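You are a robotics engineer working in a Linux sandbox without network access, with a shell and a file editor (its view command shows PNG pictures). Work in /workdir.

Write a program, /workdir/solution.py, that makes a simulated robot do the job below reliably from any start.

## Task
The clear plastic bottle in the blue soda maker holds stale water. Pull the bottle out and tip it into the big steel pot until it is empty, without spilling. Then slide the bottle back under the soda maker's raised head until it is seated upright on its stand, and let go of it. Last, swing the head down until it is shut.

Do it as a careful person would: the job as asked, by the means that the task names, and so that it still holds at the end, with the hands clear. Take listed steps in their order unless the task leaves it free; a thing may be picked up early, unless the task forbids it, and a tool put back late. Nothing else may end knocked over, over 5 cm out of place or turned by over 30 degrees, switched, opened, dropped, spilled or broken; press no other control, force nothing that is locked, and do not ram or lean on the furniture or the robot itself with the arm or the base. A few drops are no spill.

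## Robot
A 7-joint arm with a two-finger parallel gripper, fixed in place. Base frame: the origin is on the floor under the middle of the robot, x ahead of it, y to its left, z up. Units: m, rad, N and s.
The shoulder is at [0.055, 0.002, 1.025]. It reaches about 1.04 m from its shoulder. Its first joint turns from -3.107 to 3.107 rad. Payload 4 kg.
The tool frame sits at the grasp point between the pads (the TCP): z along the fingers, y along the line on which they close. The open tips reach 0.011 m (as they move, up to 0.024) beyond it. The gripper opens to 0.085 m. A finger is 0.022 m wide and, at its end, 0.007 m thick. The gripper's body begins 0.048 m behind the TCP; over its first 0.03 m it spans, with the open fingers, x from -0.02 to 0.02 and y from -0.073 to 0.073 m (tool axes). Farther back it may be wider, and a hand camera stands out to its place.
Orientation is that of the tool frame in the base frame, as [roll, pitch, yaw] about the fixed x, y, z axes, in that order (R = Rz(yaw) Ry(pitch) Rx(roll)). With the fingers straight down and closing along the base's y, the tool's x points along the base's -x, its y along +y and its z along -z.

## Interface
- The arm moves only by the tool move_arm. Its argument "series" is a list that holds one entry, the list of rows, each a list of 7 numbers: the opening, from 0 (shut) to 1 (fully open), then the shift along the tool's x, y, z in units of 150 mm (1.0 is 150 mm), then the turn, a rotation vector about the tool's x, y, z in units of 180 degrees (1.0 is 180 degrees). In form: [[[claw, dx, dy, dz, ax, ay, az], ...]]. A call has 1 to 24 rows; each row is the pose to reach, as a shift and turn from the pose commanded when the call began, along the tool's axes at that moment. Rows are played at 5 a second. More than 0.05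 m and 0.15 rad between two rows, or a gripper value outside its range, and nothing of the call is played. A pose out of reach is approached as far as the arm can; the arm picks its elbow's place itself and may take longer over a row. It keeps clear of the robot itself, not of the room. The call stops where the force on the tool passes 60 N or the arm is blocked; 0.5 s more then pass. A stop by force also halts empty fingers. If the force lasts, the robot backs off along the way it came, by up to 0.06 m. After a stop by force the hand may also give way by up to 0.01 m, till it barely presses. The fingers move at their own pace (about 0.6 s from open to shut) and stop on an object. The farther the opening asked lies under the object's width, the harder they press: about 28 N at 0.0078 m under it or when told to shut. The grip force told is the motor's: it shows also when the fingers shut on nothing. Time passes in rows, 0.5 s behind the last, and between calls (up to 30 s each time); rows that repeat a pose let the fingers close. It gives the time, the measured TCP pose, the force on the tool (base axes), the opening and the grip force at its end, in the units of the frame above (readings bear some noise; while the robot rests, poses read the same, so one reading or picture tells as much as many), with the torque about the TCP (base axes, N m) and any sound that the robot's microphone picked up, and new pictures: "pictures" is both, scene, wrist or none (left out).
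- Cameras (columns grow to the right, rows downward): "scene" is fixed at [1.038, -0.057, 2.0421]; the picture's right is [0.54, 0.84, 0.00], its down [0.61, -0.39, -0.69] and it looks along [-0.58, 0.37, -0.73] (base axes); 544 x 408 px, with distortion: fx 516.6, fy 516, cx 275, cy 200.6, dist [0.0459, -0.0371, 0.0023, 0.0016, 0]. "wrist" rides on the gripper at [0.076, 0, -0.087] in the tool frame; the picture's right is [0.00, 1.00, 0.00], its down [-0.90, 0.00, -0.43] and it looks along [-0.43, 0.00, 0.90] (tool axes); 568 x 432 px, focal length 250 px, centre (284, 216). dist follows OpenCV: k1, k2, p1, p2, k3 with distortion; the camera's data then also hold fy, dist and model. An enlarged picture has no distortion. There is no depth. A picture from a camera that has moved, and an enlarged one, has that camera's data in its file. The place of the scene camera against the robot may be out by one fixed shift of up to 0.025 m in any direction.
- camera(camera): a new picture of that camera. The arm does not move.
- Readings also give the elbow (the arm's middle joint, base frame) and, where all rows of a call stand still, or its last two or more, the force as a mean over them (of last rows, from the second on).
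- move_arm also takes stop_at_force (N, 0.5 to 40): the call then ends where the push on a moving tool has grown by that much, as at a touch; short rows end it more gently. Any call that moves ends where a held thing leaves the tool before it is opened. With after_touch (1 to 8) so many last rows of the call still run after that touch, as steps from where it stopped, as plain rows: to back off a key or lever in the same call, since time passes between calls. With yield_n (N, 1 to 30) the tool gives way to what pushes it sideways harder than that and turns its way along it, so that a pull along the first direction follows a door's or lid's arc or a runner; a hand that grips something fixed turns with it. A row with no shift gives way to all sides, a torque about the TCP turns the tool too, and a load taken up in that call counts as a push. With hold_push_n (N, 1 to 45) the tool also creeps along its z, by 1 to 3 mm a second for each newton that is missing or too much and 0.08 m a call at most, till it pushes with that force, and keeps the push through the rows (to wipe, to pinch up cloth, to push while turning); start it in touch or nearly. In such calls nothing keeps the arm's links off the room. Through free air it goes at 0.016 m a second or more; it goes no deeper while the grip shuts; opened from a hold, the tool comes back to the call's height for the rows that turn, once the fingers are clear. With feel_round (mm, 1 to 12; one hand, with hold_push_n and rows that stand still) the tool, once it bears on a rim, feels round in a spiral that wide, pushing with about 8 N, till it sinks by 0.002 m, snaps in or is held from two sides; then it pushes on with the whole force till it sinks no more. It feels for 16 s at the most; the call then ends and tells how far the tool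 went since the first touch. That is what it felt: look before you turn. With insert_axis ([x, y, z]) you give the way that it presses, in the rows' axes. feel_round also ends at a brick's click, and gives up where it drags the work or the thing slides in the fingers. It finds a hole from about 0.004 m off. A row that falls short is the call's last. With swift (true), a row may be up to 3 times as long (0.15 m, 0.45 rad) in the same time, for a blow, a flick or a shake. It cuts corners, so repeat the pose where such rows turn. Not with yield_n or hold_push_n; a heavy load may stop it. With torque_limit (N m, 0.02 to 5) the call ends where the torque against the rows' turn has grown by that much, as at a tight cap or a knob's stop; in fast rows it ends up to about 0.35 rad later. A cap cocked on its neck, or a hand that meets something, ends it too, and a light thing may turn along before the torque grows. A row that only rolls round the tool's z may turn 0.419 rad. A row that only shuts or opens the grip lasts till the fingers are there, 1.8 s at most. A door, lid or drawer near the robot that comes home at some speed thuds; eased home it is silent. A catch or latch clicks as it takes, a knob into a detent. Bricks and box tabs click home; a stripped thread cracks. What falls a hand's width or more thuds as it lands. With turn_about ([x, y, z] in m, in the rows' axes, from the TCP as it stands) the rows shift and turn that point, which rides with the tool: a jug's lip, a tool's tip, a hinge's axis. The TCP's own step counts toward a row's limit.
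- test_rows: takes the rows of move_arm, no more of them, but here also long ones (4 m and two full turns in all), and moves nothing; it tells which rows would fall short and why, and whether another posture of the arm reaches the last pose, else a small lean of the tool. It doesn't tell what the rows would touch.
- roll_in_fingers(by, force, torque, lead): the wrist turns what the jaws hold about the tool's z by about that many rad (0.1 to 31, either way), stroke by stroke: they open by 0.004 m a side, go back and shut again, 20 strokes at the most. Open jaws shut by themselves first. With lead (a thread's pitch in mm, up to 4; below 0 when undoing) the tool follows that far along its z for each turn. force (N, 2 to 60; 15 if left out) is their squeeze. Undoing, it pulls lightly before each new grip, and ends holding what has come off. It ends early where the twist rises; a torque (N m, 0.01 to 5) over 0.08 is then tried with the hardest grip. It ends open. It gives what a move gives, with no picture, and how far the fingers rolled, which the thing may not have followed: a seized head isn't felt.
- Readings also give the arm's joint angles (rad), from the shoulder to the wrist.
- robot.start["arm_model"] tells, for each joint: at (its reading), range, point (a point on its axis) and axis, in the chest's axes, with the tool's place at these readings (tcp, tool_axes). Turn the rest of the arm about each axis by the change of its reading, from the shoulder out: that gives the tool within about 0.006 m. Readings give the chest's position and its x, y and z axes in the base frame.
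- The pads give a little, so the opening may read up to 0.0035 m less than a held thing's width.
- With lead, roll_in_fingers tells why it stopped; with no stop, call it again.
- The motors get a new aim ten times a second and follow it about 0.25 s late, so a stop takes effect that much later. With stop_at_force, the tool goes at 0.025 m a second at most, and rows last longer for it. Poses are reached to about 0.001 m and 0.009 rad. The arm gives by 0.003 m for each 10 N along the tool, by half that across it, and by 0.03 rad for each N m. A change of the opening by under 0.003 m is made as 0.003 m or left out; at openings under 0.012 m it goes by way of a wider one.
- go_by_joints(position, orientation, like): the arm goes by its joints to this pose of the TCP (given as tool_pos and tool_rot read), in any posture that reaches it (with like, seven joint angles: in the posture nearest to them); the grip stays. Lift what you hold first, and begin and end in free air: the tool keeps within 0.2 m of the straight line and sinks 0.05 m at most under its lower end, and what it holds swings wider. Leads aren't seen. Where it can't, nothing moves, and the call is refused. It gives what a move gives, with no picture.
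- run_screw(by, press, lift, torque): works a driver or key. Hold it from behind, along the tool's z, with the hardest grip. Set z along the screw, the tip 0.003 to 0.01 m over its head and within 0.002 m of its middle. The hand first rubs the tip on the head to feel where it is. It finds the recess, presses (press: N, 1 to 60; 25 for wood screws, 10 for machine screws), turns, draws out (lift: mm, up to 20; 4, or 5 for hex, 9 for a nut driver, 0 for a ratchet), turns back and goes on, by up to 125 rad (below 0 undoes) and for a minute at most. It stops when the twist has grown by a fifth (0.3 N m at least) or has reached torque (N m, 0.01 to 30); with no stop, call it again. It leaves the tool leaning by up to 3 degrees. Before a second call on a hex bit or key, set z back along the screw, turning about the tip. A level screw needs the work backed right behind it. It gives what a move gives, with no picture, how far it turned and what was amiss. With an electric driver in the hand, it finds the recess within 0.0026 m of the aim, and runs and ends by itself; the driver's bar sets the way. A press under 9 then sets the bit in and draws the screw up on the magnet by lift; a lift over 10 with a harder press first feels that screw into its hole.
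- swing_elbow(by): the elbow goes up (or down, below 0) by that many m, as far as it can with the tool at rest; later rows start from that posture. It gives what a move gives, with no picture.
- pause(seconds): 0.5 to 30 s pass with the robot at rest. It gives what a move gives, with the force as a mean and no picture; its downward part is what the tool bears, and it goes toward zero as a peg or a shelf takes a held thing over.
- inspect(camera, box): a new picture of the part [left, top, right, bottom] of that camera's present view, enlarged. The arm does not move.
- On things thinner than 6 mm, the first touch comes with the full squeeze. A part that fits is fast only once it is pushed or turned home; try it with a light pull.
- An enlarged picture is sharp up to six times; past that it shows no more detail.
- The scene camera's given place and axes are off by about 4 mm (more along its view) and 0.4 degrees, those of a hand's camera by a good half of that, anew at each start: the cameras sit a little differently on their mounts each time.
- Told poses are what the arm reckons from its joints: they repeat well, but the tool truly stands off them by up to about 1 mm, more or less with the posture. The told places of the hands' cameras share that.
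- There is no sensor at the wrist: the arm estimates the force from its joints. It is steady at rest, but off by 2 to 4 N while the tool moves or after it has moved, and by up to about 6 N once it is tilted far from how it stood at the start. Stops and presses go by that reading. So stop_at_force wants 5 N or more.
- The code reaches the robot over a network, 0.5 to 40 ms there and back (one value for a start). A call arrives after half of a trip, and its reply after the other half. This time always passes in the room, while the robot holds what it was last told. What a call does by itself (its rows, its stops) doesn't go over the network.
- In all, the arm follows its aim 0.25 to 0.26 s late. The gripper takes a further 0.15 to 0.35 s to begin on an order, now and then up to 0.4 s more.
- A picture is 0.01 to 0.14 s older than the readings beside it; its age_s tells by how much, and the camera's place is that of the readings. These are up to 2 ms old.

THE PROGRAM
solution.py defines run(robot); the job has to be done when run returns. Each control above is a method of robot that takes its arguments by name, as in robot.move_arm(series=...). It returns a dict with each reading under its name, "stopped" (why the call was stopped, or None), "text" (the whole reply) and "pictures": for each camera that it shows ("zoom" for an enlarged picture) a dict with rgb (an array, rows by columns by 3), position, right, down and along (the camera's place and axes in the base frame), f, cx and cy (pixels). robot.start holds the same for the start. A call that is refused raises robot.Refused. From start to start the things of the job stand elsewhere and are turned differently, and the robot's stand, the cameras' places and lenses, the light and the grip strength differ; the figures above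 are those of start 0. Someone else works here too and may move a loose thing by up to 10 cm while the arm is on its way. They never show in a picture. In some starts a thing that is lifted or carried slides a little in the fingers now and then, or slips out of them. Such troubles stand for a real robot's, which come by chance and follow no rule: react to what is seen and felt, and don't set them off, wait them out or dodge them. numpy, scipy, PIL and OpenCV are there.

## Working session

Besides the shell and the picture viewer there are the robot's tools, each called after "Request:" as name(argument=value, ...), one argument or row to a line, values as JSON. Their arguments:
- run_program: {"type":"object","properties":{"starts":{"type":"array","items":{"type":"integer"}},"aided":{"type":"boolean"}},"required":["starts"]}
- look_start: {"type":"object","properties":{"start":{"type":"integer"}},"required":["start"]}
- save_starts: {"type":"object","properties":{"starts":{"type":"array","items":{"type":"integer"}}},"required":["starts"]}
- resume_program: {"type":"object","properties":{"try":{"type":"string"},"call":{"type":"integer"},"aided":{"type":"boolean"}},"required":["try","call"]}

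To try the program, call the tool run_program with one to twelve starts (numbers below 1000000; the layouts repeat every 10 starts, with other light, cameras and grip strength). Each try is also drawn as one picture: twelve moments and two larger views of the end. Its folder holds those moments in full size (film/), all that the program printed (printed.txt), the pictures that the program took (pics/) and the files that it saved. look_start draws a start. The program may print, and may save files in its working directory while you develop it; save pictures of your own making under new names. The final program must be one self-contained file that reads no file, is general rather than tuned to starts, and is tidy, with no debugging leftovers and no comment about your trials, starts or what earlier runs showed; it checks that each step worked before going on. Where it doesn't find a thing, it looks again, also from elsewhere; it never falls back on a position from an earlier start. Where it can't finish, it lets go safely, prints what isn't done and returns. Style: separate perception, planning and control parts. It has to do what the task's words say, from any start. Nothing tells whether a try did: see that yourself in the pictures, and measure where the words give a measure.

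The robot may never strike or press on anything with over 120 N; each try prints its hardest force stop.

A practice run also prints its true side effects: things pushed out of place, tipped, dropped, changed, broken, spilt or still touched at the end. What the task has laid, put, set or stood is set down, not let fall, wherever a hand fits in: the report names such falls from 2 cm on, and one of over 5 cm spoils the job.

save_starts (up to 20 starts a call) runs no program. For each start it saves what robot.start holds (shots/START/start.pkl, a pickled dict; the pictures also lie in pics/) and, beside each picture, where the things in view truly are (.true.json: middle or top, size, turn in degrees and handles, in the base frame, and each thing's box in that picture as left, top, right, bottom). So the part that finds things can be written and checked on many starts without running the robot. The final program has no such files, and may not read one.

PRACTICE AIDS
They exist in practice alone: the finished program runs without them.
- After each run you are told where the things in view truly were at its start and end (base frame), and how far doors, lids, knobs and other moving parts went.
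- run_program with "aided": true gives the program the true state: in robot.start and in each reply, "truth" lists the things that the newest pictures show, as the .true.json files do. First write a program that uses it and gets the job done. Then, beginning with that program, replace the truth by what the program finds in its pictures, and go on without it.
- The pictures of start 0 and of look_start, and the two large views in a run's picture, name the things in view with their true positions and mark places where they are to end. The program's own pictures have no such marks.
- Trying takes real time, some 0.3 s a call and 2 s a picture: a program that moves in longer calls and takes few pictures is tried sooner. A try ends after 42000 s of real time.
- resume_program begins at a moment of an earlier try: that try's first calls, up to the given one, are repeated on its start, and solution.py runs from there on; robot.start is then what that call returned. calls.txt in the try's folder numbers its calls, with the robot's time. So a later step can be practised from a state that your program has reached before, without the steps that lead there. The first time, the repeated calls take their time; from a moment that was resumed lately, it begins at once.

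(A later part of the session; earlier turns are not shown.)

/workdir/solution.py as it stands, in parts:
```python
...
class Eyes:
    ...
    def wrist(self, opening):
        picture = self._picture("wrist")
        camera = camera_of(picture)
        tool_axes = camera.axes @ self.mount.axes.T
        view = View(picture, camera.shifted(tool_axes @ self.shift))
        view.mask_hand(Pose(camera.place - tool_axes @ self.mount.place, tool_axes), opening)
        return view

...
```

Request:
run_program(
  starts=[1200,1311,1422,1533,1644,1755,1866,1977,2088,2199,31418,27181],
)

```text
start 1200: the program ran to its end; ended at 113 s after 62 calls; force stops 0; side effects: none; picture: runs/012_start1200/film.png
truly, at the start (base frame, m): soda bottle middle [0.661, 0.407, 1.025], turned 45.0 degrees; steel pot middle [0.495, 0.156, 0.975], turned 57.0 degrees; soda maker stand top [0.661, 0.407, 0.915], turned 45.0 degrees; soda maker head middle [0.705, 0.45, 1.313], turned to 49.8 degrees (shut 0.0, open 50.0); jug rinser star middle [0.665, 0.028, 0.923], slid to -0.0 (shut 0.0, open 0.007); orange half middle [0.311, 0.354, 0.926]; blender speed dial middle [0.762, 0.168, 0.985], turned to 0.0 degrees (shut 0.0, open 120.0)
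truly, at the end (base frame, m): soda bottle middle [0.661, 0.408, 1.025], turned 46.0 degrees; steel pot middle [0.495, 0.156, 0.975], turned 56.0 degrees; soda maker stand top [0.661, 0.407, 0.915], turned 45.0 degrees; soda maker head middle [0.685, 0.43, 1.237], turned to -0.0 degrees (shut 0.0, open 50.0); soda maker gas button middle [0.661, 0.407, 1.273], slid to -0.0 (shut 0.0, open 0.003); bean dispenser lever middle [0.577, 0.577, 1.271], turned to -0.0 degrees (shut 0.0, open 40.0); blender lid middle [0.827, 0.233, 1.262], turned -45.0 degrees; blender jug middle [0.845, 0.216, 1.153], turned -45.0 degrees; soda maker middle [0.691, 0.437, 1.065], turned -45.0 degrees; blender drive middle [0.827, 0.233, 1.046], turned to -0.0 degrees (shut 0.0, open 180.0); blender speed dial middle [0.762, 0.168, 0.985], turned to 0.0 degrees (shut 0.0, open 120.0); citrus press lever middle [0.31, 0.663, 1.287], turned to 70.0 degrees (shut 0.0, open 70.0)
truly, parts that move: soda maker head turns from 0 (shut) to 50 (open) degrees: 49.8 at the start, -0 to 49.8 on the way, -0 at the end; jug rinser star slides from 0 (shut) to 7 (open) mm: -0 at the start, -0 to -0 on the way, -0 at the end; blender speed dial turns from 0 (shut) to 120 (open) degrees: 0 at the start, 0 to 0 on the way, 0 at the end; bean dispenser lever turns from 0 (shut) to 40 (open) degrees: -0 at the start, -0 to -0 on the way, -0 at the end; blender drive turns from 0 (shut) to 180 (open) degrees: -0 at the start, -0 to -0 on the way, -0 at the end; citrus press lever turns from 0 (shut) to 70 (open) degrees: 70 at the start, 70 to 70 on the way, 70 at the end; soda maker gas button slides from 0 (shut) to 3 (open) mm: -0 at the start, -0 to -0 on the way, -0 at the end
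Done.

start 1311: the program ran to its end; ended at 106 s after 61 calls; force stops 0; side effects: none; picture: runs/012_start1311/film.png
truly, at the start (base frame, m): soda bottle middle [0.621, 0.17, 1.025], turned 0.0 degrees; steel pot middle [0.381, 0.14, 0.975], turned 0.0 degrees; soda maker stand top [0.621, 0.17, 0.915], turned 0.0 degrees; soda maker head middle [0.683, 0.17, 1.313], turned to 49.8 degrees (shut 0.0, open 50.0); blender speed dial middle [0.607, -0.07, 0.985], turned to 0.0 degrees (shut 0.0, open 120.0); blender jug middle [0.7, -0.095, 1.153], turned -90.0 degrees; jug rinser star middle [0.44, -0.1, 0.923], slid to -0.0 (shut 0.0, open 0.007); blender lid middle [0.7, -0.07, 1.262], turned -90.0 degrees; blender middle [0.7, -0.07, 0.975], turned -90.0 degrees; soda maker middle [0.664, 0.17, 1.065], turned -90.0 degrees; contact grill lid middle [0.646, -0.47, 1.076], turned to -0.0 degrees (shut 0.0, open 80.0); soda maker gas button middle [0.689, 0.17, 1.362], slid to -0.0 (shut 0.0, open 0.003)
truly, at the end (base frame, m): soda bottle middle [0.619, 0.17, 1.025], turned 5.0 degrees; steel pot middle [0.381, 0.14, 0.975], turned 0.0 degrees; soda maker stand top [0.621, 0.17, 0.915], turned 0.0 degrees; soda maker head middle [0.654, 0.17, 1.237], turned to -0.0 degrees (shut 0.0, open 50.0); soda maker gas button middle [0.621, 0.17, 1.273], slid to -0.0 (shut 0.0, open 0.003); blender lid middle [0.7, -0.07, 1.262], turned -90.0 degrees; bean dispenser lever middle [0.766, 0.35, 1.271], turned to -0.0 degrees (shut 0.0, open 40.0); soda maker middle [0.663, 0.17, 1.065], turned -90.0 degrees; blender jug middle [0.7, -0.095, 1.153], turned -90.0 degrees; blender drive middle [0.7, -0.07, 1.046], turned to -0.0 degrees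 (shut 0.0, open 180.0); blender speed dial middle [0.607, -0.07, 0.985], turned to 0.0 degrees (shut 0.0, open 120.0); orange half middle [0.42, 0.38, 0.926]
truly, parts that move: soda maker head turns from 0 (shut) to 50 (open) degrees: 49.8 at the start, -0 to 50 on the way, -0 at the end; blender speed dial turns from 0 (shut) to 120 (open) degrees: 0 at the start, 0 to 0 on the way, 0 at the end; jug rinser star slides from 0 (shut) to 7 (open) mm: -0 at the start, -0 to -0 on the way, -0 at the end; contact grill lid turns from 0 (shut) to 80 (open) degrees: -0 at the start, -0 to -0 on the way, -0 at the end; soda maker gas button slides from 0 (shut) to 3 (open) mm: -0 at the start, -0 to -0 on the way, -0 at the end; bean dispenser lever turns from 0 (shut) to 40 (open) degrees: -0 at the start, -0 to -0 on the way, -0 at the end; blender drive turns from 0 (shut) to 180 (open) degrees: -0 at the start, -0 to -0 on the way, -0 at the end; citrus press lever turns from 0 (shut) to 70 (open) degrees: 70 at the start, 70 to 70 on the way, 70 at the end
Done.

start 1422: the program ran to its end; ended at 106 s after 61 calls; force stops 0; side effects: none; picture: runs/012_start1422/film.png
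truly, at the start (base frame, m): soda bottle middle [0.62, 0.086, 1.025], turned 0.0 degrees; steel pot middle [0.345, 0.044, 0.975], turned 168.0 degrees; soda maker stand top [0.62, 0.086, 0.915], turned 0.0 degrees; soda maker head middle [0.682, 0.086, 1.313], turned to 49.8 degrees (shut 0.0, open 50.0); jug rinser star middle [0.39, -0.15, 0.923], slid to -0.0 (shut 0.0, open 0.007); blender speed dial middle [0.557, -0.12, 0.985], turned to 0.0 degrees (shut 0.0, open 120.0); blender jug middle [0.65, -0.145, 1.153], turned -90.0 degrees; blender lid middle [0.65, -0.12, 1.262], turned -90.0 degrees; orange half middle [0.37, 0.33, 0.926]; soda maker middle [0.663, 0.086, 1.065], turned -90.0 degrees; blender middle [0.65, -0.12, 0.975], turned -90.0 degrees; lemon half middle [0.47, 0.33, 0.923]; citrus board middle [0.42, 0.33, 0.906], turned -90.0 degrees; soda maker gas button middle [0.688, 0.086, 1.362], slid to -0.0 (shut 0.0, open 0.003); water glass middle [0.62, 0.316, 0.94], turned 0.0 degrees; napkin drawer middle [0.381, 0.0, 0.705], slid to 0.0 (shut 0.0, open 0.37)
truly, at the end (base frame, m): soda bottle middle [0.624, 0.086, 1.025], turned 8.0 degrees; steel pot middle [0.345, 0.044, 0.975], turned 168.0 degrees; soda maker stand top [0.619, 0.087, 0.915], turned 0.0 degrees; soda maker head middle [0.653, 0.087, 1.237], turned to -0.0 degrees (shut 0.0, open 50.0); soda maker gas button middle [0.619, 0.087, 1.273], slid to -0.0 (shut 0.0, open 0.003); blender lid middle [0.65, -0.12, 1.262], turned -90.0 degrees; bean dispenser lever middle [0.716, 0.3, 1.271], turned to -0.0 degrees (shut 0.0, open 40.0); blender jug middle [0.65, -0.145, 1.153], turned -90.0 degrees; soda maker middle [0.662, 0.087, 1.065], turned -90.0 degrees; blender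 speed dial middle [0.557, -0.12, 0.985], turned to 0.0 degrees (shut 0.0, open 120.0); blender middle [0.65, -0.12, 0.975], turned -90.0 degrees
truly, parts that move: soda maker head turns from 0 (shut) to 50 (open) degrees: 49.8 at the start, -0 to 50 on the way, -0 at the end; jug rinser star slides from 0 (shut) to 7 (open) mm: -0 at the start, -0 to -0 on the way, -0 at the end; blender speed dial turns from 0 (shut) to 120 (open) degrees: 0 at the start, 0 to 0 on the way, 0 at the end; soda maker gas button slides from 0 (shut) to 3 (open) mm: -0 at the start, -0 to -0 on the way, -0 at the end; napkin drawer slides from 0 (shut) to 370 (open) mm: 0 at the start, 0 to 0 on the way, 0 at the end; bean dispenser lever turns from 0 (shut) to 40 (open) degrees: -0 at the start, -0 to -0 on the way, -0 at the end; blender drive turns from 0 (shut) to 180 (open) degrees: -0 at the start, -0 to -0 on the way, -0 at the end; citrus press lever turns from 0 (shut) to 70 (open) degrees: 70 at the start, 70 to 70 on the way, 70 at the end
Done.

start 1533: the program ran to its end; ended at 108 s after 61 calls; force stops 0; side effects: none; picture: runs/012_start1533/film.png
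truly, at the start (base frame, m): soda bottle middle [0.674, 0.12, 1.025], turned 0.0 degrees; steel pot middle [0.454, 0.081, 0.975], turned 98.0 degrees; soda maker stand top [0.674, 0.12, 0.915], turned 0.0 degrees; soda maker head middle [0.736, 0.12, 1.313], turned to 49.8 degrees (shut 0.0, open 50.0); soda maker middle [0.717, 0.12, 1.065], turned -90.0 degrees; blender speed dial middle [0.657, -0.12, 0.985], turned to 0.0 degrees (shut 0.0, open 120.0); jug rinser star middle [0.49, -0.15, 0.923], slid to -0.0 (shut 0.0, open 0.007); orange half middle [0.47, 0.33, 0.926]; blender jug middle [0.75, -0.145, 1.153], turned -90.0 degrees; lemon half middle [0.57, 0.33, 0.923]; citrus board middle [0.52, 0.33, 0.906], turned -90.0 degrees; soda maker gas button middle [0.742, 0.12, 1.362], slid to -0.0 (shut 0.0, open 0.003); blender lid middle [0.75, -0.12, 1.262], turned -90.0 degrees; blender middle [0.75, -0.12, 0.975], turned -90.0 degrees; water glass middle [0.674, 0.35, 0.94], turned 0.0 degrees; bean dispenser lever middle [0.816, 0.3, 1.271], turned to -0.0 degrees (shut 0.0, open 40.0)
truly, at the end (base frame, m): soda bottle middle [0.673, 0.121, 1.025], turned -2.0 degrees; steel pot middle [0.454, 0.081, 0.975], turned 98.0 degrees; soda maker stand top [0.674, 0.12, 0.915], turned 0.0 degrees; soda maker head middle [0.708, 0.12, 1.237], turned to -0.0 degrees (shut 0.0, open 50.0); soda maker gas button middle [0.674, 0.12, 1.273], slid to -0.0 (shut 0.0, open 0.003); blender lid middle [0.75, -0.12, 1.262], turned -90.0 degrees; bean dispenser lever middle [0.816, 0.3, 1.271], turned to -0.0 degrees (shut 0.0, open 40.0); soda maker middle [0.716, 0.12, 1.065], turned -90.0 degrees; blender jug middle [0.75, -0.145, 1.153], turned -90.0 degrees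; blender drive middle [0.75, -0.12, 1.046], turned to -0.0 degrees (shut 0.0, open 180.0); blender speed dial middle [0.657, -0.12, 0.985], turned to 0.0 degrees (shut 0.0, open 120.0)
truly, parts that move: soda maker head turns from 0 (shut) to 50 (open) degrees: 49.8 at the start, -0 to 49.8 on the way, -0 at the end; blender speed dial turns from 0 (shut) to 120 (open) degrees: 0 at the start, 0 to 0 on the way, 0 at the end; jug rinser star slides from 0 (shut) to 7 (open) mm: -0 at the start, -0 to -0 on the way, -0 at the end; soda maker gas button slides from 0 (shut) to 3 (open) mm: -0 at the start, -0 to -0 on the way, -0 at the end; bean dispenser lever turns from 0 (shut) to 40 (open) degrees: -0 at the start, -0 to -0 on the way, -0 at the end; blender drive turns from 0 (shut) to 180 (open) degrees: -0 at the start, -0 to -0 on the way, -0 at the end; citrus press lever turns from 0 (shut) to 70 (open) degrees: 70 at the start, 70 to 70 on the way, 70 at the end
Done.

start 1644: the program ran to its end; ended at 142 s after 87 calls; force stops 0; side effects: none; picture: runs/012_start1644/film.png
truly, at the start (base frame, m): soda bottle middle [0.606, 0.351, 1.025], turned 45.0 degrees; steel pot middle [0.489, 0.154, 0.975], turned -39.0 degrees; soda maker stand top [0.606, 0.351, 0.915], turned 45.0 degrees; soda maker head middle [0.65, 0.395, 1.313], turned to 49.8 degrees (shut 0.0, open 50.0); jug rinser star middle [0.665, 0.028, 0.923], slid to -0.0 (shut 0.0, open 0.007); orange half middle [0.311, 0.354, 0.926]
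truly, at the end (base frame, m): soda bottle middle [0.604, 0.351, 1.025], turned 41.0 degrees; steel pot middle [0.489, 0.154, 0.975], turned -40.0 degrees; soda maker stand top [0.606, 0.351, 0.915], turned 45.0 degrees; soda maker head middle [0.63, 0.375, 1.237], turned to -0.0 degrees (shut 0.0, open 50.0); soda maker gas button middle [0.606, 0.351, 1.273], slid to -0.0 (shut 0.0, open 0.003); blender lid middle [0.827, 0.233, 1.262], turned -45.0 degrees; bean dispenser lever middle [0.577, 0.577, 1.271], turned to -0.0 degrees (shut 0.0, open 40.0); soda maker middle [0.636, 0.381, 1.065], turned -45.0 degrees; blender jug middle [0.845, 0.216, 1.153], turned -45.0 degrees; blender drive middle [0.827, 0.233, 1.046], turned to -0.0 degrees (shut 0.0, open 180.0); blender speed dial middle [0.762, 0.168, 0.985], turned to 0.0 degrees (shut 0.0, open 120.0); orange half middle [0.311, 0.354, 0.926]
truly, parts that move: soda maker head turns from 0 (shut) to 50 (open) degrees: 49.8 at the start, -0 to 50 on the way, -0 at the end; jug rinser star slides from 0 (shut) to 7 (open) mm: -0 at the start, -0 to -0 on the way, -0 at the end; soda maker gas button slides from 0 (shut) to 3 (open) mm: -0 at the start, -0 to -0 on the way, -0 at the end; bean dispenser lever turns from 0 (shut) to 40 (open) degrees: -0 at the start, -0 to -0 on the way, -0 at the end; blender speed dial turns from 0 (shut) to 120 (open) degrees: 0 at the start, 0 to 0 on the way, 0 at the end; blender drive turns from 0 (shut) to 180 (open) degrees: -0 at the start, -0 to -0 on the way, -0 at the end; citrus press lever turns from 0 (shut) to 70 (open) degrees: 70 at the start, 70 to 70 on the way, 70 at the end
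The bottle has slipped in the fingers.
Done.

start 1755: the program ran to its end; ended at 136 s after 86 calls; force stops 0; side effects: none; picture: runs/012_start1755/film.png
truly, at the start (base frame, m): soda bottle middle [0.62, 0.255, 1.025], turned 0.0 degrees; steel pot middle [0.389, 0.189, 0.975], turned 66.0 degrees; soda maker stand top [0.62, 0.255, 0.915], turned 0.0 degrees; soda maker head middle [0.682, 0.255, 1.313], turned to 49.8 degrees (shut 0.0, open 50.0); jug rinser star middle [0.39, -0.05, 0.923], slid to -0.0 (shut 0.0, open 0.007); blender speed dial middle [0.557, -0.02, 0.985], turned to 0.0 degrees (shut 0.0, open 120.0); blender jug middle [0.65, -0.045, 1.153], turned -90.0 degrees; blender lid middle [0.65, -0.02, 1.262], turned -90.0 degrees; blender middle [0.65, -0.02, 0.975], turned -90.0 degrees; napkin drawer middle [0.381, 0.1, 0.705], slid to 0.0 (shut 0.0, open 0.37)
truly, at the end (base frame, m): soda bottle middle [0.62, 0.254, 1.025], turned 0.0 degrees; steel pot middle [0.389, 0.189, 0.975], turned 66.0 degrees; soda maker stand top [0.62, 0.255, 0.915], turned 0.0 degrees; soda maker head middle [0.654, 0.255, 1.237], turned to -0.0 degrees (shut 0.0, open 50.0); soda maker gas button middle [0.62, 0.255, 1.273], slid to -0.0 (shut 0.0, open 0.003); bean dispenser lever middle [0.716, 0.4, 1.271], turned to -0.0 degrees (shut 0.0, open 40.0); blender lid middle [0.65, -0.02, 1.262], turned -90.0 degrees; soda maker middle [0.662, 0.255, 1.065], turned -90.0 degrees; blender jug middle [0.65, -0.045, 1.153], turned -90.0 degrees; lemon half middle [0.47, 0.43, 0.923]; orange half middle [0.37, 0.43, 0.926]; blender speed dial middle [0.557, -0.02, 0.985], turned to 0.0 degrees (shut 0.0, open 120.0)
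truly, parts that move: soda maker head turns from 0 (shut) to 50 (open) degrees: 49.8 at the start, -0 to 49.8 on the way, -0 at the end; jug rinser star slides from 0 (shut) to 7 (open) mm: -0 at the start, -0 to -0 on the way, -0 at the end; blender speed dial turns from 0 (shut) to 120 (open) degrees: 0 at the start, 0 to 0 on the way, 0 at the end; napkin drawer slides from 0 (shut) to 370 (open) mm: 0 at the start, 0 to 0 on the way, 0 at the end; soda maker gas button slides from 0 (shut) to 3 (open) mm: -0 at the start, -0 to -0 on the way, -0 at the end; bean dispenser lever turns from 0 (shut) to 40 (open) degrees: -0 at the start, -0 to -0 on the way, -0 at the end; citrus press lever turns from 0 (shut) to 70 (open) degrees: 70 at the start, 70 to 70 on the way, 70 at the end; blender drive turns from 0 (shut) to 180 (open) degrees: -0 at the start, -0 to -0 on the way, -0 at the end
The bottle has slipped in the fingers.
Done.

start 1866: the program ran to its end; ended at 105 s after 61 calls; force stops 0; side effects: none; picture: runs/012_start1866/film.png
truly, at the start (base frame, m): soda bottle middle [0.62, 0.072, 1.025], turned 0.0 degrees; steel pot middle [0.367, 0.023, 0.975], turned -179.0 degrees; soda maker stand top [0.62, 0.072, 0.915], turned 0.0 degrees; soda maker head middle [0.682, 0.072, 1.313], turned to 49.8 degrees (shut 0.0, open 50.0); orange half middle [0.37, 0.23, 0.926]; lemon half middle [0.47, 0.23, 0.923]; citrus board middle [0.42, 0.23, 0.906], turned -90.0 degrees; blender speed dial middle [0.557, -0.22, 0.985], turned to 0.0 degrees (shut 0.0, open 120.0); jug rinser star middle [0.39, -0.25, 0.923], slid to -0.0 (shut 0.0, open 0.007); soda maker middle [0.663, 0.072, 1.065], turned -90.0 degrees; blender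 jug middle [0.65, -0.245, 1.153], turned -90.0 degrees; blender drive middle [0.65, -0.22, 1.046], turned to -0.0 degrees (shut 0.0, open 180.0); soda maker gas button middle [0.688, 0.072, 1.362], slid to -0.0 (shut 0.0, open 0.003); blender lid middle [0.65, -0.22, 1.262], turned -90.0 degrees; blender middle [0.65, -0.22, 0.975], turned -90.0 degrees; bean dispenser lever middle [0.716, 0.2, 1.271], turned to -0.0 degrees (shut 0.0, open 40.0)
truly, at the end (base frame, m): soda bottle middle [0.621, 0.073, 1.025], turned 4.0 degrees; steel pot middle [0.367, 0.023, 0.975], turned -179.0 degrees; soda maker stand top [0.62, 0.072, 0.915], turned 0.0 degrees; soda maker head middle [0.654, 0.072, 1.237], turned to -0.0 degrees (shut 0.0, open 50.0); soda maker gas button middle [0.62, 0.072, 1.273], slid to -0.0 (shut 0.0, open 0.003); bean dispenser lever middle [0.716, 0.2, 1.271], turned to -0.0 degrees (shut 0.0, open 40.0); blender lid middle [0.65, -0.22, 1.262], turned -90.0 degrees; soda maker middle [0.662, 0.072, 1.065], turned -90.0 degrees; citrus press lever middle [0.588, 0.45, 1.287], turned to 70.0 degrees (shut 0.0, open 70.0); blender jug middle [0.65, -0.245, 1.153], turned -90.0 degrees; lemon half middle [0.47, 0.23, 0.923]; orange half middle [0.37, 0.23, 0.926]; citrus board middle [0.42, 0.23, 0.906], turned -90.0 degrees; blender drive middle [0.65, -0.22, 1.046], turned to -0.0 degrees (shut 0.0, open 180.0)
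truly, parts that move: soda maker head turns from 0 (shut) to 50 (open) degrees: 49.8 at the start, -0 to 49.8 on the way, -0 at the end; blender speed dial turns from 0 (shut) to 120 (open) degrees: 0 at the start, 0 to 0 on the way, 0 at the end; jug rinser star slides from 0 (shut) to 7 (open) mm: -0 at the start, -0 to -0 on the way, -0 at the end; blender drive turns from 0 (shut) to 180 (open) degrees: -0 at the start, -0 to -0 on the way, -0 at the end; soda maker gas button slides from 0 (shut) to 3 (open) mm: -0 at the start, -0 to -0 on the way, -0 at the end; bean dispenser lever turns from 0 (shut) to 40 (open) degrees: -0 at the start, -0 to -0 on the way, -0 at the end; citrus press lever turns from 0 (shut) to 70 (open) degrees: 70 at the start, 70 to 70 on the way, 70 at the end
Done.

start 1977: the program ran to its end; ended at 108 s after 60 calls; force stops 0; side effects: none; picture: runs/012_start1977/film.png
truly, at the start (base frame, m): soda bottle middle [0.675, 0.279, 1.025], turned 45.0 degrees; steel pot middle [0.555, 0.09, 0.975], turned 73.0 degrees; soda maker stand top [0.675, 0.279, 0.915], turned 45.0 degrees; soda maker head middle [0.719, 0.323, 1.313], turned to 49.8 degrees (shut 0.0, open 50.0); orange half middle [0.382, 0.283, 0.926]; jug rinser star middle [0.735, -0.042, 0.923], slid to -0.0 (shut 0.0, open 0.007); citrus board middle [0.417, 0.318, 0.906], turned -45.0 degrees
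truly, at the end (base frame, m): soda bottle middle [0.675, 0.281, 1.025], turned 39.0 degrees; steel pot middle [0.555, 0.09, 0.975], turned 73.0 degrees; soda maker stand top [0.675, 0.279, 0.915], turned 45.0 degrees; soda maker head middle [0.699, 0.303, 1.237], turned to -0.0 degrees (shut 0.0, open 50.0); soda maker gas button middle [0.675, 0.279, 1.273], slid to -0.0 (shut 0.0, open 0.003); blender lid middle [0.898, 0.163, 1.262], turned -45.0 degrees; bean dispenser lever middle [0.648, 0.506, 1.271], turned to -0.0 degrees (shut 0.0, open 40.0); soda maker middle [0.705, 0.309, 1.065], turned -45.0 degrees; blender jug middle [0.916, 0.145, 1.153], turned -45.0 degrees; blender speed dial middle [0.832, 0.097, 0.985], turned to 0.0 degrees (shut 0.0, open 120.0); orange half middle [0.382, 0.283, 0.926]
truly, parts that move: soda maker head turns from 0 (shut) to 50 (open) degrees: 49.8 at the start, -0 to 49.8 on the way, -0 at the end; jug rinser star slides from 0 (shut) to 7 (open) mm: -0 at the start, -0 to -0 on the way, -0 at the end; soda maker gas button slides from 0 (shut) to 3 (open) mm: -0 at the start, -0 to -0 on the way, -0 at the end; citrus press lever turns from 0 (shut) to 70 (open) degrees: 70 at the start, 70 to 70 on the way, 70 at the end; bean dispenser lever turns from 0 (shut) to 40 (open) degrees: -0 at the start, -0 to -0 on the way, -0 at the end; blender speed dial turns from 0 (shut) to 120 (open) degrees: 0 at the start, 0 to 0 on the way, 0 at the end; blender drive turns from 0 (shut) to 180 (open) degrees: -0 at the start, -0 to -0 on the way, -0 at the end
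Done.

start 2088: the program ran to its end; ended at 106 s after 61 calls; force stops 0; side effects: none; picture: runs/012_start2088/film.png
truly, at the start (base frame, m): soda bottle middle [0.632, -0.18, 1.025], turned -45.0 degrees; steel pot middle [0.441, -0.031, 0.975], turned -45.0 degrees; soda maker stand top [0.632, -0.18, 0.915], turned -45.0 degrees; soda maker head middle [0.676, -0.223, 1.313], turned to 49.8 degrees (shut 0.0, open 50.0); soda maker middle [0.662, -0.21, 1.065], turned -135.0 degrees; blender speed dial middle [0.451, -0.337, 0.985], turned to 0.0 degrees (shut 0.0, open 120.0); jug rinser star middle [0.311, -0.24, 0.923], slid to -0.0 (shut 0.0, open 0.007); blender jug middle [0.499, -0.421, 1.153], turned -135.0 degrees; blender lid middle [0.516, -0.403, 1.262], turned -135.0 degrees; soda maker gas button middle [0.68, -0.227, 1.362], slid to -0.0 (shut 0.0, open 0.003); orange half middle [0.636, 0.113, 0.926]; lemon half middle [0.707, 0.042, 0.923]; blender middle [0.516, -0.403, 0.975], turned -135.0 degrees; citrus board middle [0.672, 0.078, 0.906], turned -135.0 degrees; water glass middle [0.795, -0.017, 0.94], turned -45.0 degrees; bean dispenser lever middle [0.86, -0.153, 1.271], turned to -0.0 degrees (shut 0.0, open 40.0)
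truly, at the end (base frame, m): soda bottle middle [0.633, -0.178, 1.025], turned -44.0 degrees; steel pot middle [0.441, -0.031, 0.975], turned -45.0 degrees; soda maker stand top [0.632, -0.18, 0.915], turned -45.0 degrees; soda maker head middle [0.656, -0.203, 1.237], turned to -0.0 degrees (shut 0.0, open 50.0); soda maker gas button middle [0.632, -0.18, 1.273], slid to -0.0 (shut 0.0, open 0.003); blender lid middle [0.516, -0.403, 1.262], turned -135.0 degrees; bean dispenser lever middle [0.86, -0.153, 1.271], turned to -0.0 degrees (shut 0.0, open 40.0); soda maker middle [0.662, -0.21, 1.065], turned -135.0 degrees; blender jug middle [0.499, -0.421, 1.153], turned -135.0 degrees; blender drive middle [0.516, -0.403, 1.046], turned to -0.0 degrees (shut 0.0, open 180.0); blender speed dial middle [0.451, -0.337, 0.985], turned to 0.0 degrees (shut 0.0, open 120.0); orange half middle [0.636, 0.113, 0.926]
truly, parts that move: soda maker head turns from 0 (shut) to 50 (open) degrees: 49.8 at the start, -0 to 49.9 on the way, -0 at the end; blender speed dial turns from 0 (shut) to 120 (open) degrees: 0 at the start, 0 to 0 on the way, 0 at the end; jug rinser star slides from 0 (shut) to 7 (open) mm: -0 at the start, -0 to -0 on the way, -0 at the end; soda maker gas button slides from 0 (shut) to 3 (open) mm: -0 at the start, -0 to -0 on the way, -0 at the end; bean dispenser lever turns from 0 (shut) to 40 (open) degrees: -0 at the start, -0 to -0 on the way, -0 at the end; blender drive turns from 0 (shut) to 180 (open) degrees: -0 at the start, -0 to -0 on the way, -0 at the end; citrus press lever turns from 0 (shut) to 70 (open) degrees: 70 at the start, 70 to 70 on the way, 70 at the end
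Done.

start 2199: the program ran to its end; ended at 105 s after 59 calls; force stops 0; side effects: none; picture: runs/012_start2199/film.png
truly, at the start (base frame, m): soda bottle middle [0.603, 0.344, 1.025], turned 45.0 degrees; steel pot middle [0.499, 0.135, 0.975], turned 11.0 degrees; soda maker stand top [0.603, 0.344, 0.915], turned 45.0 degrees; soda maker head middle [0.647, 0.388, 1.313], turned to 49.8 degrees (shut 0.0, open 50.0); jug rinser star middle [0.665, -0.042, 0.923], slid to -0.0 (shut 0.0, open 0.007); orange half middle [0.311, 0.283, 0.926]; citrus board middle [0.346, 0.318, 0.906], turned -45.0 degrees; lemon half middle [0.382, 0.354, 0.923]; blender speed dial middle [0.762, 0.097, 0.985], turned to 0.0 degrees (shut 0.0, open 120.0)
truly, at the end (base frame, m): soda bottle middle [0.601, 0.345, 1.025], turned 45.0 degrees; steel pot middle [0.499, 0.135, 0.975], turned 11.0 degrees; soda maker stand top [0.603, 0.344, 0.915], turned 45.0 degrees; soda maker head middle [0.627, 0.368, 1.237], turned to -0.0 degrees (shut 0.0, open 50.0); soda maker gas button middle [0.603, 0.344, 1.273], slid to -0.0 (shut 0.0, open 0.003); bean dispenser lever middle [0.577, 0.506, 1.271], turned to -0.0 degrees (shut 0.0, open 40.0); blender lid middle [0.827, 0.163, 1.262], turned -45.0 degrees; soda maker middle [0.633, 0.374, 1.065], turned -45.0 degrees; blender jug middle [0.845, 0.145, 1.153], turned -45.0 degrees; lemon half middle [0.382, 0.354, 0.923]; orange half middle [0.311, 0.283, 0.926]; citrus board middle [0.346, 0.318, 0.906], turned -45.0 degrees
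truly, parts that move: soda maker head turns from 0 (shut) to 50 (open) degrees: 49.8 at the start, -0 to 50 on the way, -0 at the end; jug rinser star slides from 0 (shut) to 7 (open) mm: -0 at the start, -0 to -0 on the way, -0 at the end; blender speed dial turns from 0 (shut) to 120 (open) degrees: 0 at the start, 0 to 0 on the way, 0 at the end; soda maker gas button slides from 0 (shut) to 3 (open) mm: -0 at the start, -0 to -0 on the way, -0 at the end; bean dispenser lever turns from 0 (shut) to 40 (open) degrees: -0 at the start, -0 to -0 on the way, -0 at the end; citrus press lever turns from 0 (shut) to 70 (open) degrees: 70 at the start, 70 to 70 on the way, 70 at the end; blender drive turns from 0 (shut) to 180 (open) degrees: -0 at the start, -0 to -0 on the way, -0 at the end
Done.

start 31418: the program ran to its end; ended at 106 s after 59 calls; force stops 0; side effects: none; picture: runs/012_start31418/film.png
truly, at the start (base frame, m): soda bottle middle [0.632, -0.18, 1.025], turned -45.0 degrees; steel pot middle [0.441, -0.031, 0.975], turned -45.0 degrees; soda maker stand top [0.632, -0.18, 0.915], turned -45.0 degrees; soda maker head middle [0.676, -0.223, 1.313], turned to 49.8 degrees (shut 0.0, open 50.0); soda maker middle [0.662, -0.21, 1.065], turned -135.0 degrees; blender speed dial middle [0.451, -0.337, 0.985], turned to 0.0 degrees (shut 0.0, open 120.0); jug rinser star middle [0.311, -0.24, 0.923], slid to -0.0 (shut 0.0, open 0.007); blender jug middle [0.499, -0.421, 1.153], turned -135.0 degrees; blender lid middle [0.516, -0.403, 1.262], turned -135.0 degrees; soda maker gas button middle [0.68, -0.227, 1.362], slid to -0.0 (shut 0.0, open 0.003); orange half middle [0.636, 0.113, 0.926]; lemon half middle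 [0.707, 0.042, 0.923]; blender middle [0.516, -0.403, 0.975], turned -135.0 degrees; citrus board middle [0.672, 0.078, 0.906], turned -135.0 degrees; water glass middle [0.795, -0.017, 0.94], turned -45.0 degrees
truly, at the end (base frame, m): soda bottle middle [0.631, -0.178, 1.025], turned -49.0 degrees; steel pot middle [0.441, -0.031, 0.975], turned -45.0 degrees; soda maker stand top [0.632, -0.18, 0.915], turned -45.0 degrees; soda maker head middle [0.656, -0.203, 1.237], turned to -0.0 degrees (shut 0.0, open 50.0); soda maker gas button middle [0.632, -0.18, 1.273], slid to -0.0 (shut 0.0, open 0.003); blender lid middle [0.516, -0.403, 1.262], turned -135.0 degrees; bean dispenser lever middle [0.86, -0.153, 1.271], turned to -0.0 degrees (shut 0.0, open 40.0); soda maker middle [0.662, -0.21, 1.065], turned -135.0 degrees; blender jug middle [0.499, -0.421, 1.153], turned -135.0 degrees; blender speed dial middle [0.451, -0.337, 0.985], turned to 0.0 degrees (shut 0.0, open 120.0)
truly, parts that move: soda maker head turns from 0 (shut) to 50 (open) degrees: 49.8 at the start, -0 to 50 on the way, -0 at the end; blender speed dial turns from 0 (shut) to 120 (open) degrees: 0 at the start, 0 to 0 on the way, 0 at the end; jug rinser star slides from 0 (shut) to 7 (open) mm: -0 at the start, -0 to -0 on the way, -0 at the end; soda maker gas button slides from 0 (shut) to 3 (open) mm: -0 at the start, -0 to -0 on the way, -0 at the end; blender drive turns from 0 (shut) to 180 (open) degrees: -0 at the start, -0 to -0 on the way, -0 at the end; bean dispenser lever turns from 0 (shut) to 40 (open) degrees: -0 at the start, -0 to -0 on the way, -0 at the end
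Done.

start 27181: the program ran to its end; ended at 104 s after 61 calls; force stops 0; side effects: none; picture: runs/012_start27181/film.png
truly, at the start (base frame, m): soda bottle middle [0.621, 0.17, 1.025], turned 0.0 degrees; steel pot middle [0.381, 0.14, 0.975], turned 0.0 degrees; soda maker stand top [0.621, 0.17, 0.915], turned 0.0 degrees; soda maker head middle [0.683, 0.17, 1.313], turned to 49.8 degrees (shut 0.0, open 50.0); blender speed dial middle [0.607, -0.07, 0.985], turned to 0.0 degrees (shut 0.0, open 120.0); blender jug middle [0.7, -0.095, 1.153], turned -90.0 degrees; jug rinser star middle [0.44, -0.1, 0.923], slid to -0.0 (shut 0.0, open 0.007); blender lid middle [0.7, -0.07, 1.262], turned -90.0 degrees; blender middle [0.7, -0.07, 0.975], turned -90.0 degrees; soda maker middle [0.664, 0.17, 1.065], turned -90.0 degrees; contact grill lid middle [0.646, -0.47, 1.076], turned to -0.0 degrees (shut 0.0, open 80.0); soda maker gas button middle [0.689, 0.17, 1.362], slid to -0.0 (shut 0.0, open 0.003)
truly, at the end (base frame, m): soda bottle middle [0.62, 0.173, 1.025], turned -5.0 degrees; steel pot middle [0.381, 0.14, 0.975], turned 0.0 degrees; soda maker stand top [0.621, 0.17, 0.915], turned 0.0 degrees; soda maker head middle [0.655, 0.17, 1.237], turned to -0.0 degrees (shut 0.0, open 50.0); soda maker gas button middle [0.621, 0.17, 1.273], slid to -0.0 (shut 0.0, open 0.003); blender lid middle [0.7, -0.07, 1.262], turned -90.0 degrees; bean dispenser lever middle [0.766, 0.35, 1.271], turned to -0.0 degrees (shut 0.0, open 40.0); soda maker middle [0.663, 0.17, 1.065], turned -90.0 degrees; blender jug middle [0.7, -0.095, 1.153], turned -90.0 degrees; blender drive middle [0.7, -0.07, 1.046], turned to -0.0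 degrees (shut 0.0, open 180.0); blender speed dial middle [0.607, -0.07, 0.985], turned to 0.0 degrees (shut 0.0, open 120.0); orange half middle [0.42, 0.38, 0.926]
truly, parts that move: soda maker head turns from 0 (shut) to 50 (open) degrees: 49.8 at the start, -0 to 50 on the way, -0 at the end; blender speed dial turns from 0 (shut) to 120 (open) degrees: 0 at the start, 0 to 0 on the way, 0 at the end; jug rinser star slides from 0 (shut) to 7 (open) mm: -0 at the start, -0 to -0 on the way, -0 at the end; contact grill lid turns from 0 (shut) to 80 (open) degrees: -0 at the start, -0 to -0 on the way, -0 at the end; soda maker gas button slides from 0 (shut) to 3 (open) mm: -0 at the start, -0 to -0 on the way, -0 at the end; bean dispenser lever turns from 0 (shut) to 40 (open) degrees: -0 at the start, -0 to -0 on the way, -0 at the end; blender drive turns from 0 (shut) to 180 (open) degrees: -0 at the start, -0 to -0 on the way, -0 at the end; citrus press lever turns from 0 (shut) to 70 (open) degrees: 70 at the start, 70 to 70 on the way, 70 at the end
Done.
```

```bash
cd /workdir; python - <<'E'
import cv2,numpy as np,glob
cols=[]
for r in [1200,1311,1422,1533,1644,1755,1866,1977,2088,2199,31418,27181]:
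    fs=sorted(glob.glob(f'runs/012_start{r}/pics/*wrist.png'))
    a=cv2.resize(cv2.imread(fs[5])[140:300,230:340],(137,200),interpolation=cv2.INTER_CUBIC); b=cv2.resize(cv2.imread(fs[-4])[140:300,230:340],(137,200),interpolation=cv2.INTER_CUBIC)
    c=cv2.resize(cv2.imread(fs[-1])[40:330,0:430],(274,185),interpolation=cv2.INTER_AREA)
    t=np.vstack([np.hstack([a,b]),c]); cv2.putText(t,str(r),(3,16),0,.55,(0,255,255),2); cols.append(t)
cv2.imwrite('dev/end012.png',np.vstack([np.hstack(cols[:6]),np.hstack(cols[6:])]))
E
cmp solution.py runs/012_start1200/solution.py && echo same; grep -n -i -E 'open\(|pickle|truth|start [0-9]|debug' solution.py; awk 'length>120' solution.py | wc -l; for r in 1644 1755; do cat runs/012_start$r/printed.txt; done
```

```text
same
0
The bottle has slipped in the fingers.
Done.
The bottle has slipped in the fingers.
Done.
```

View /workdir/dev/end012.png

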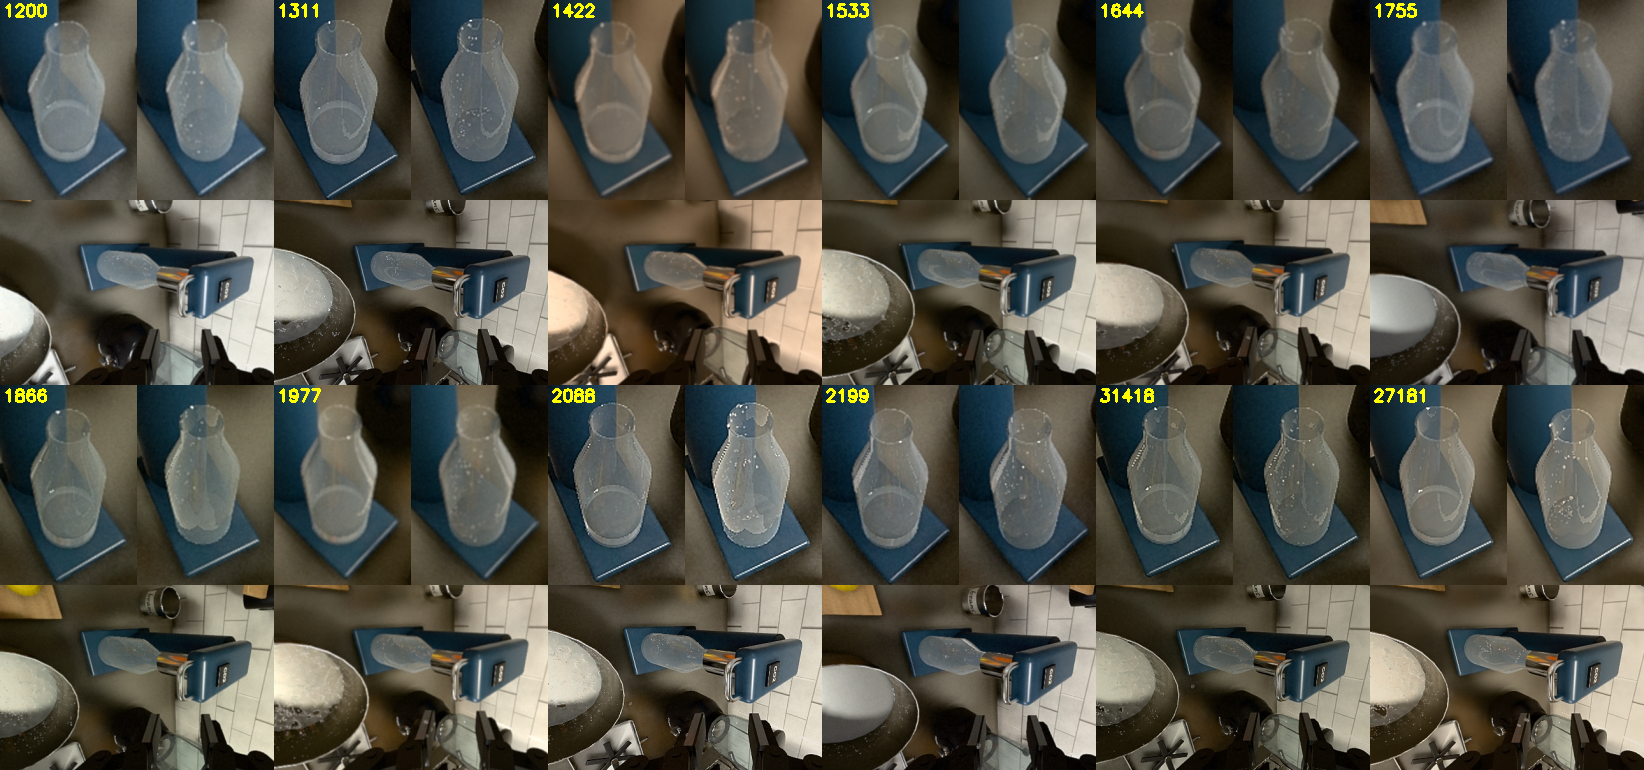

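View /workdir/runs/012_start1422/film.png

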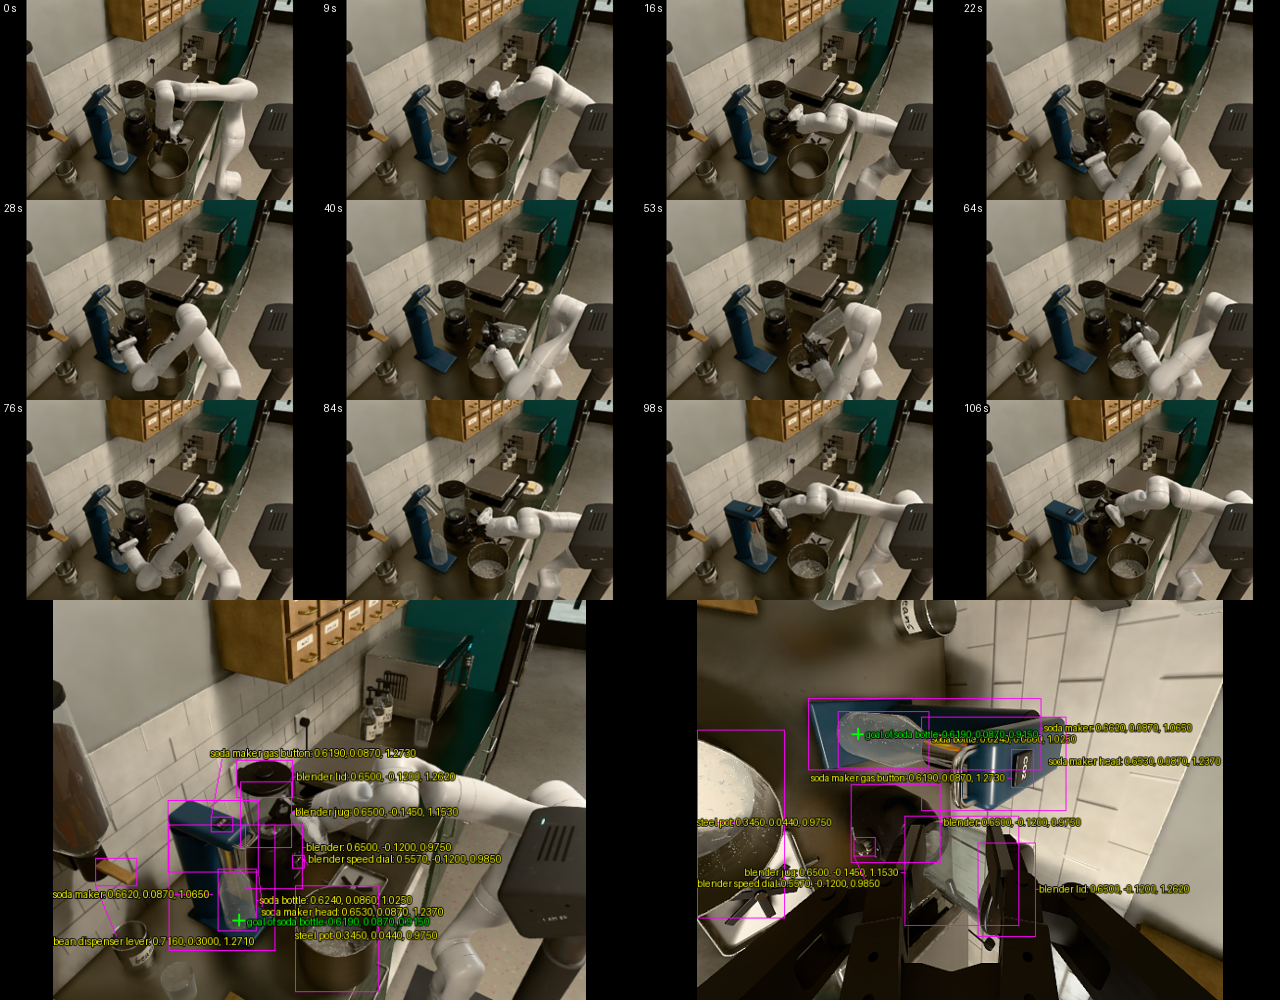

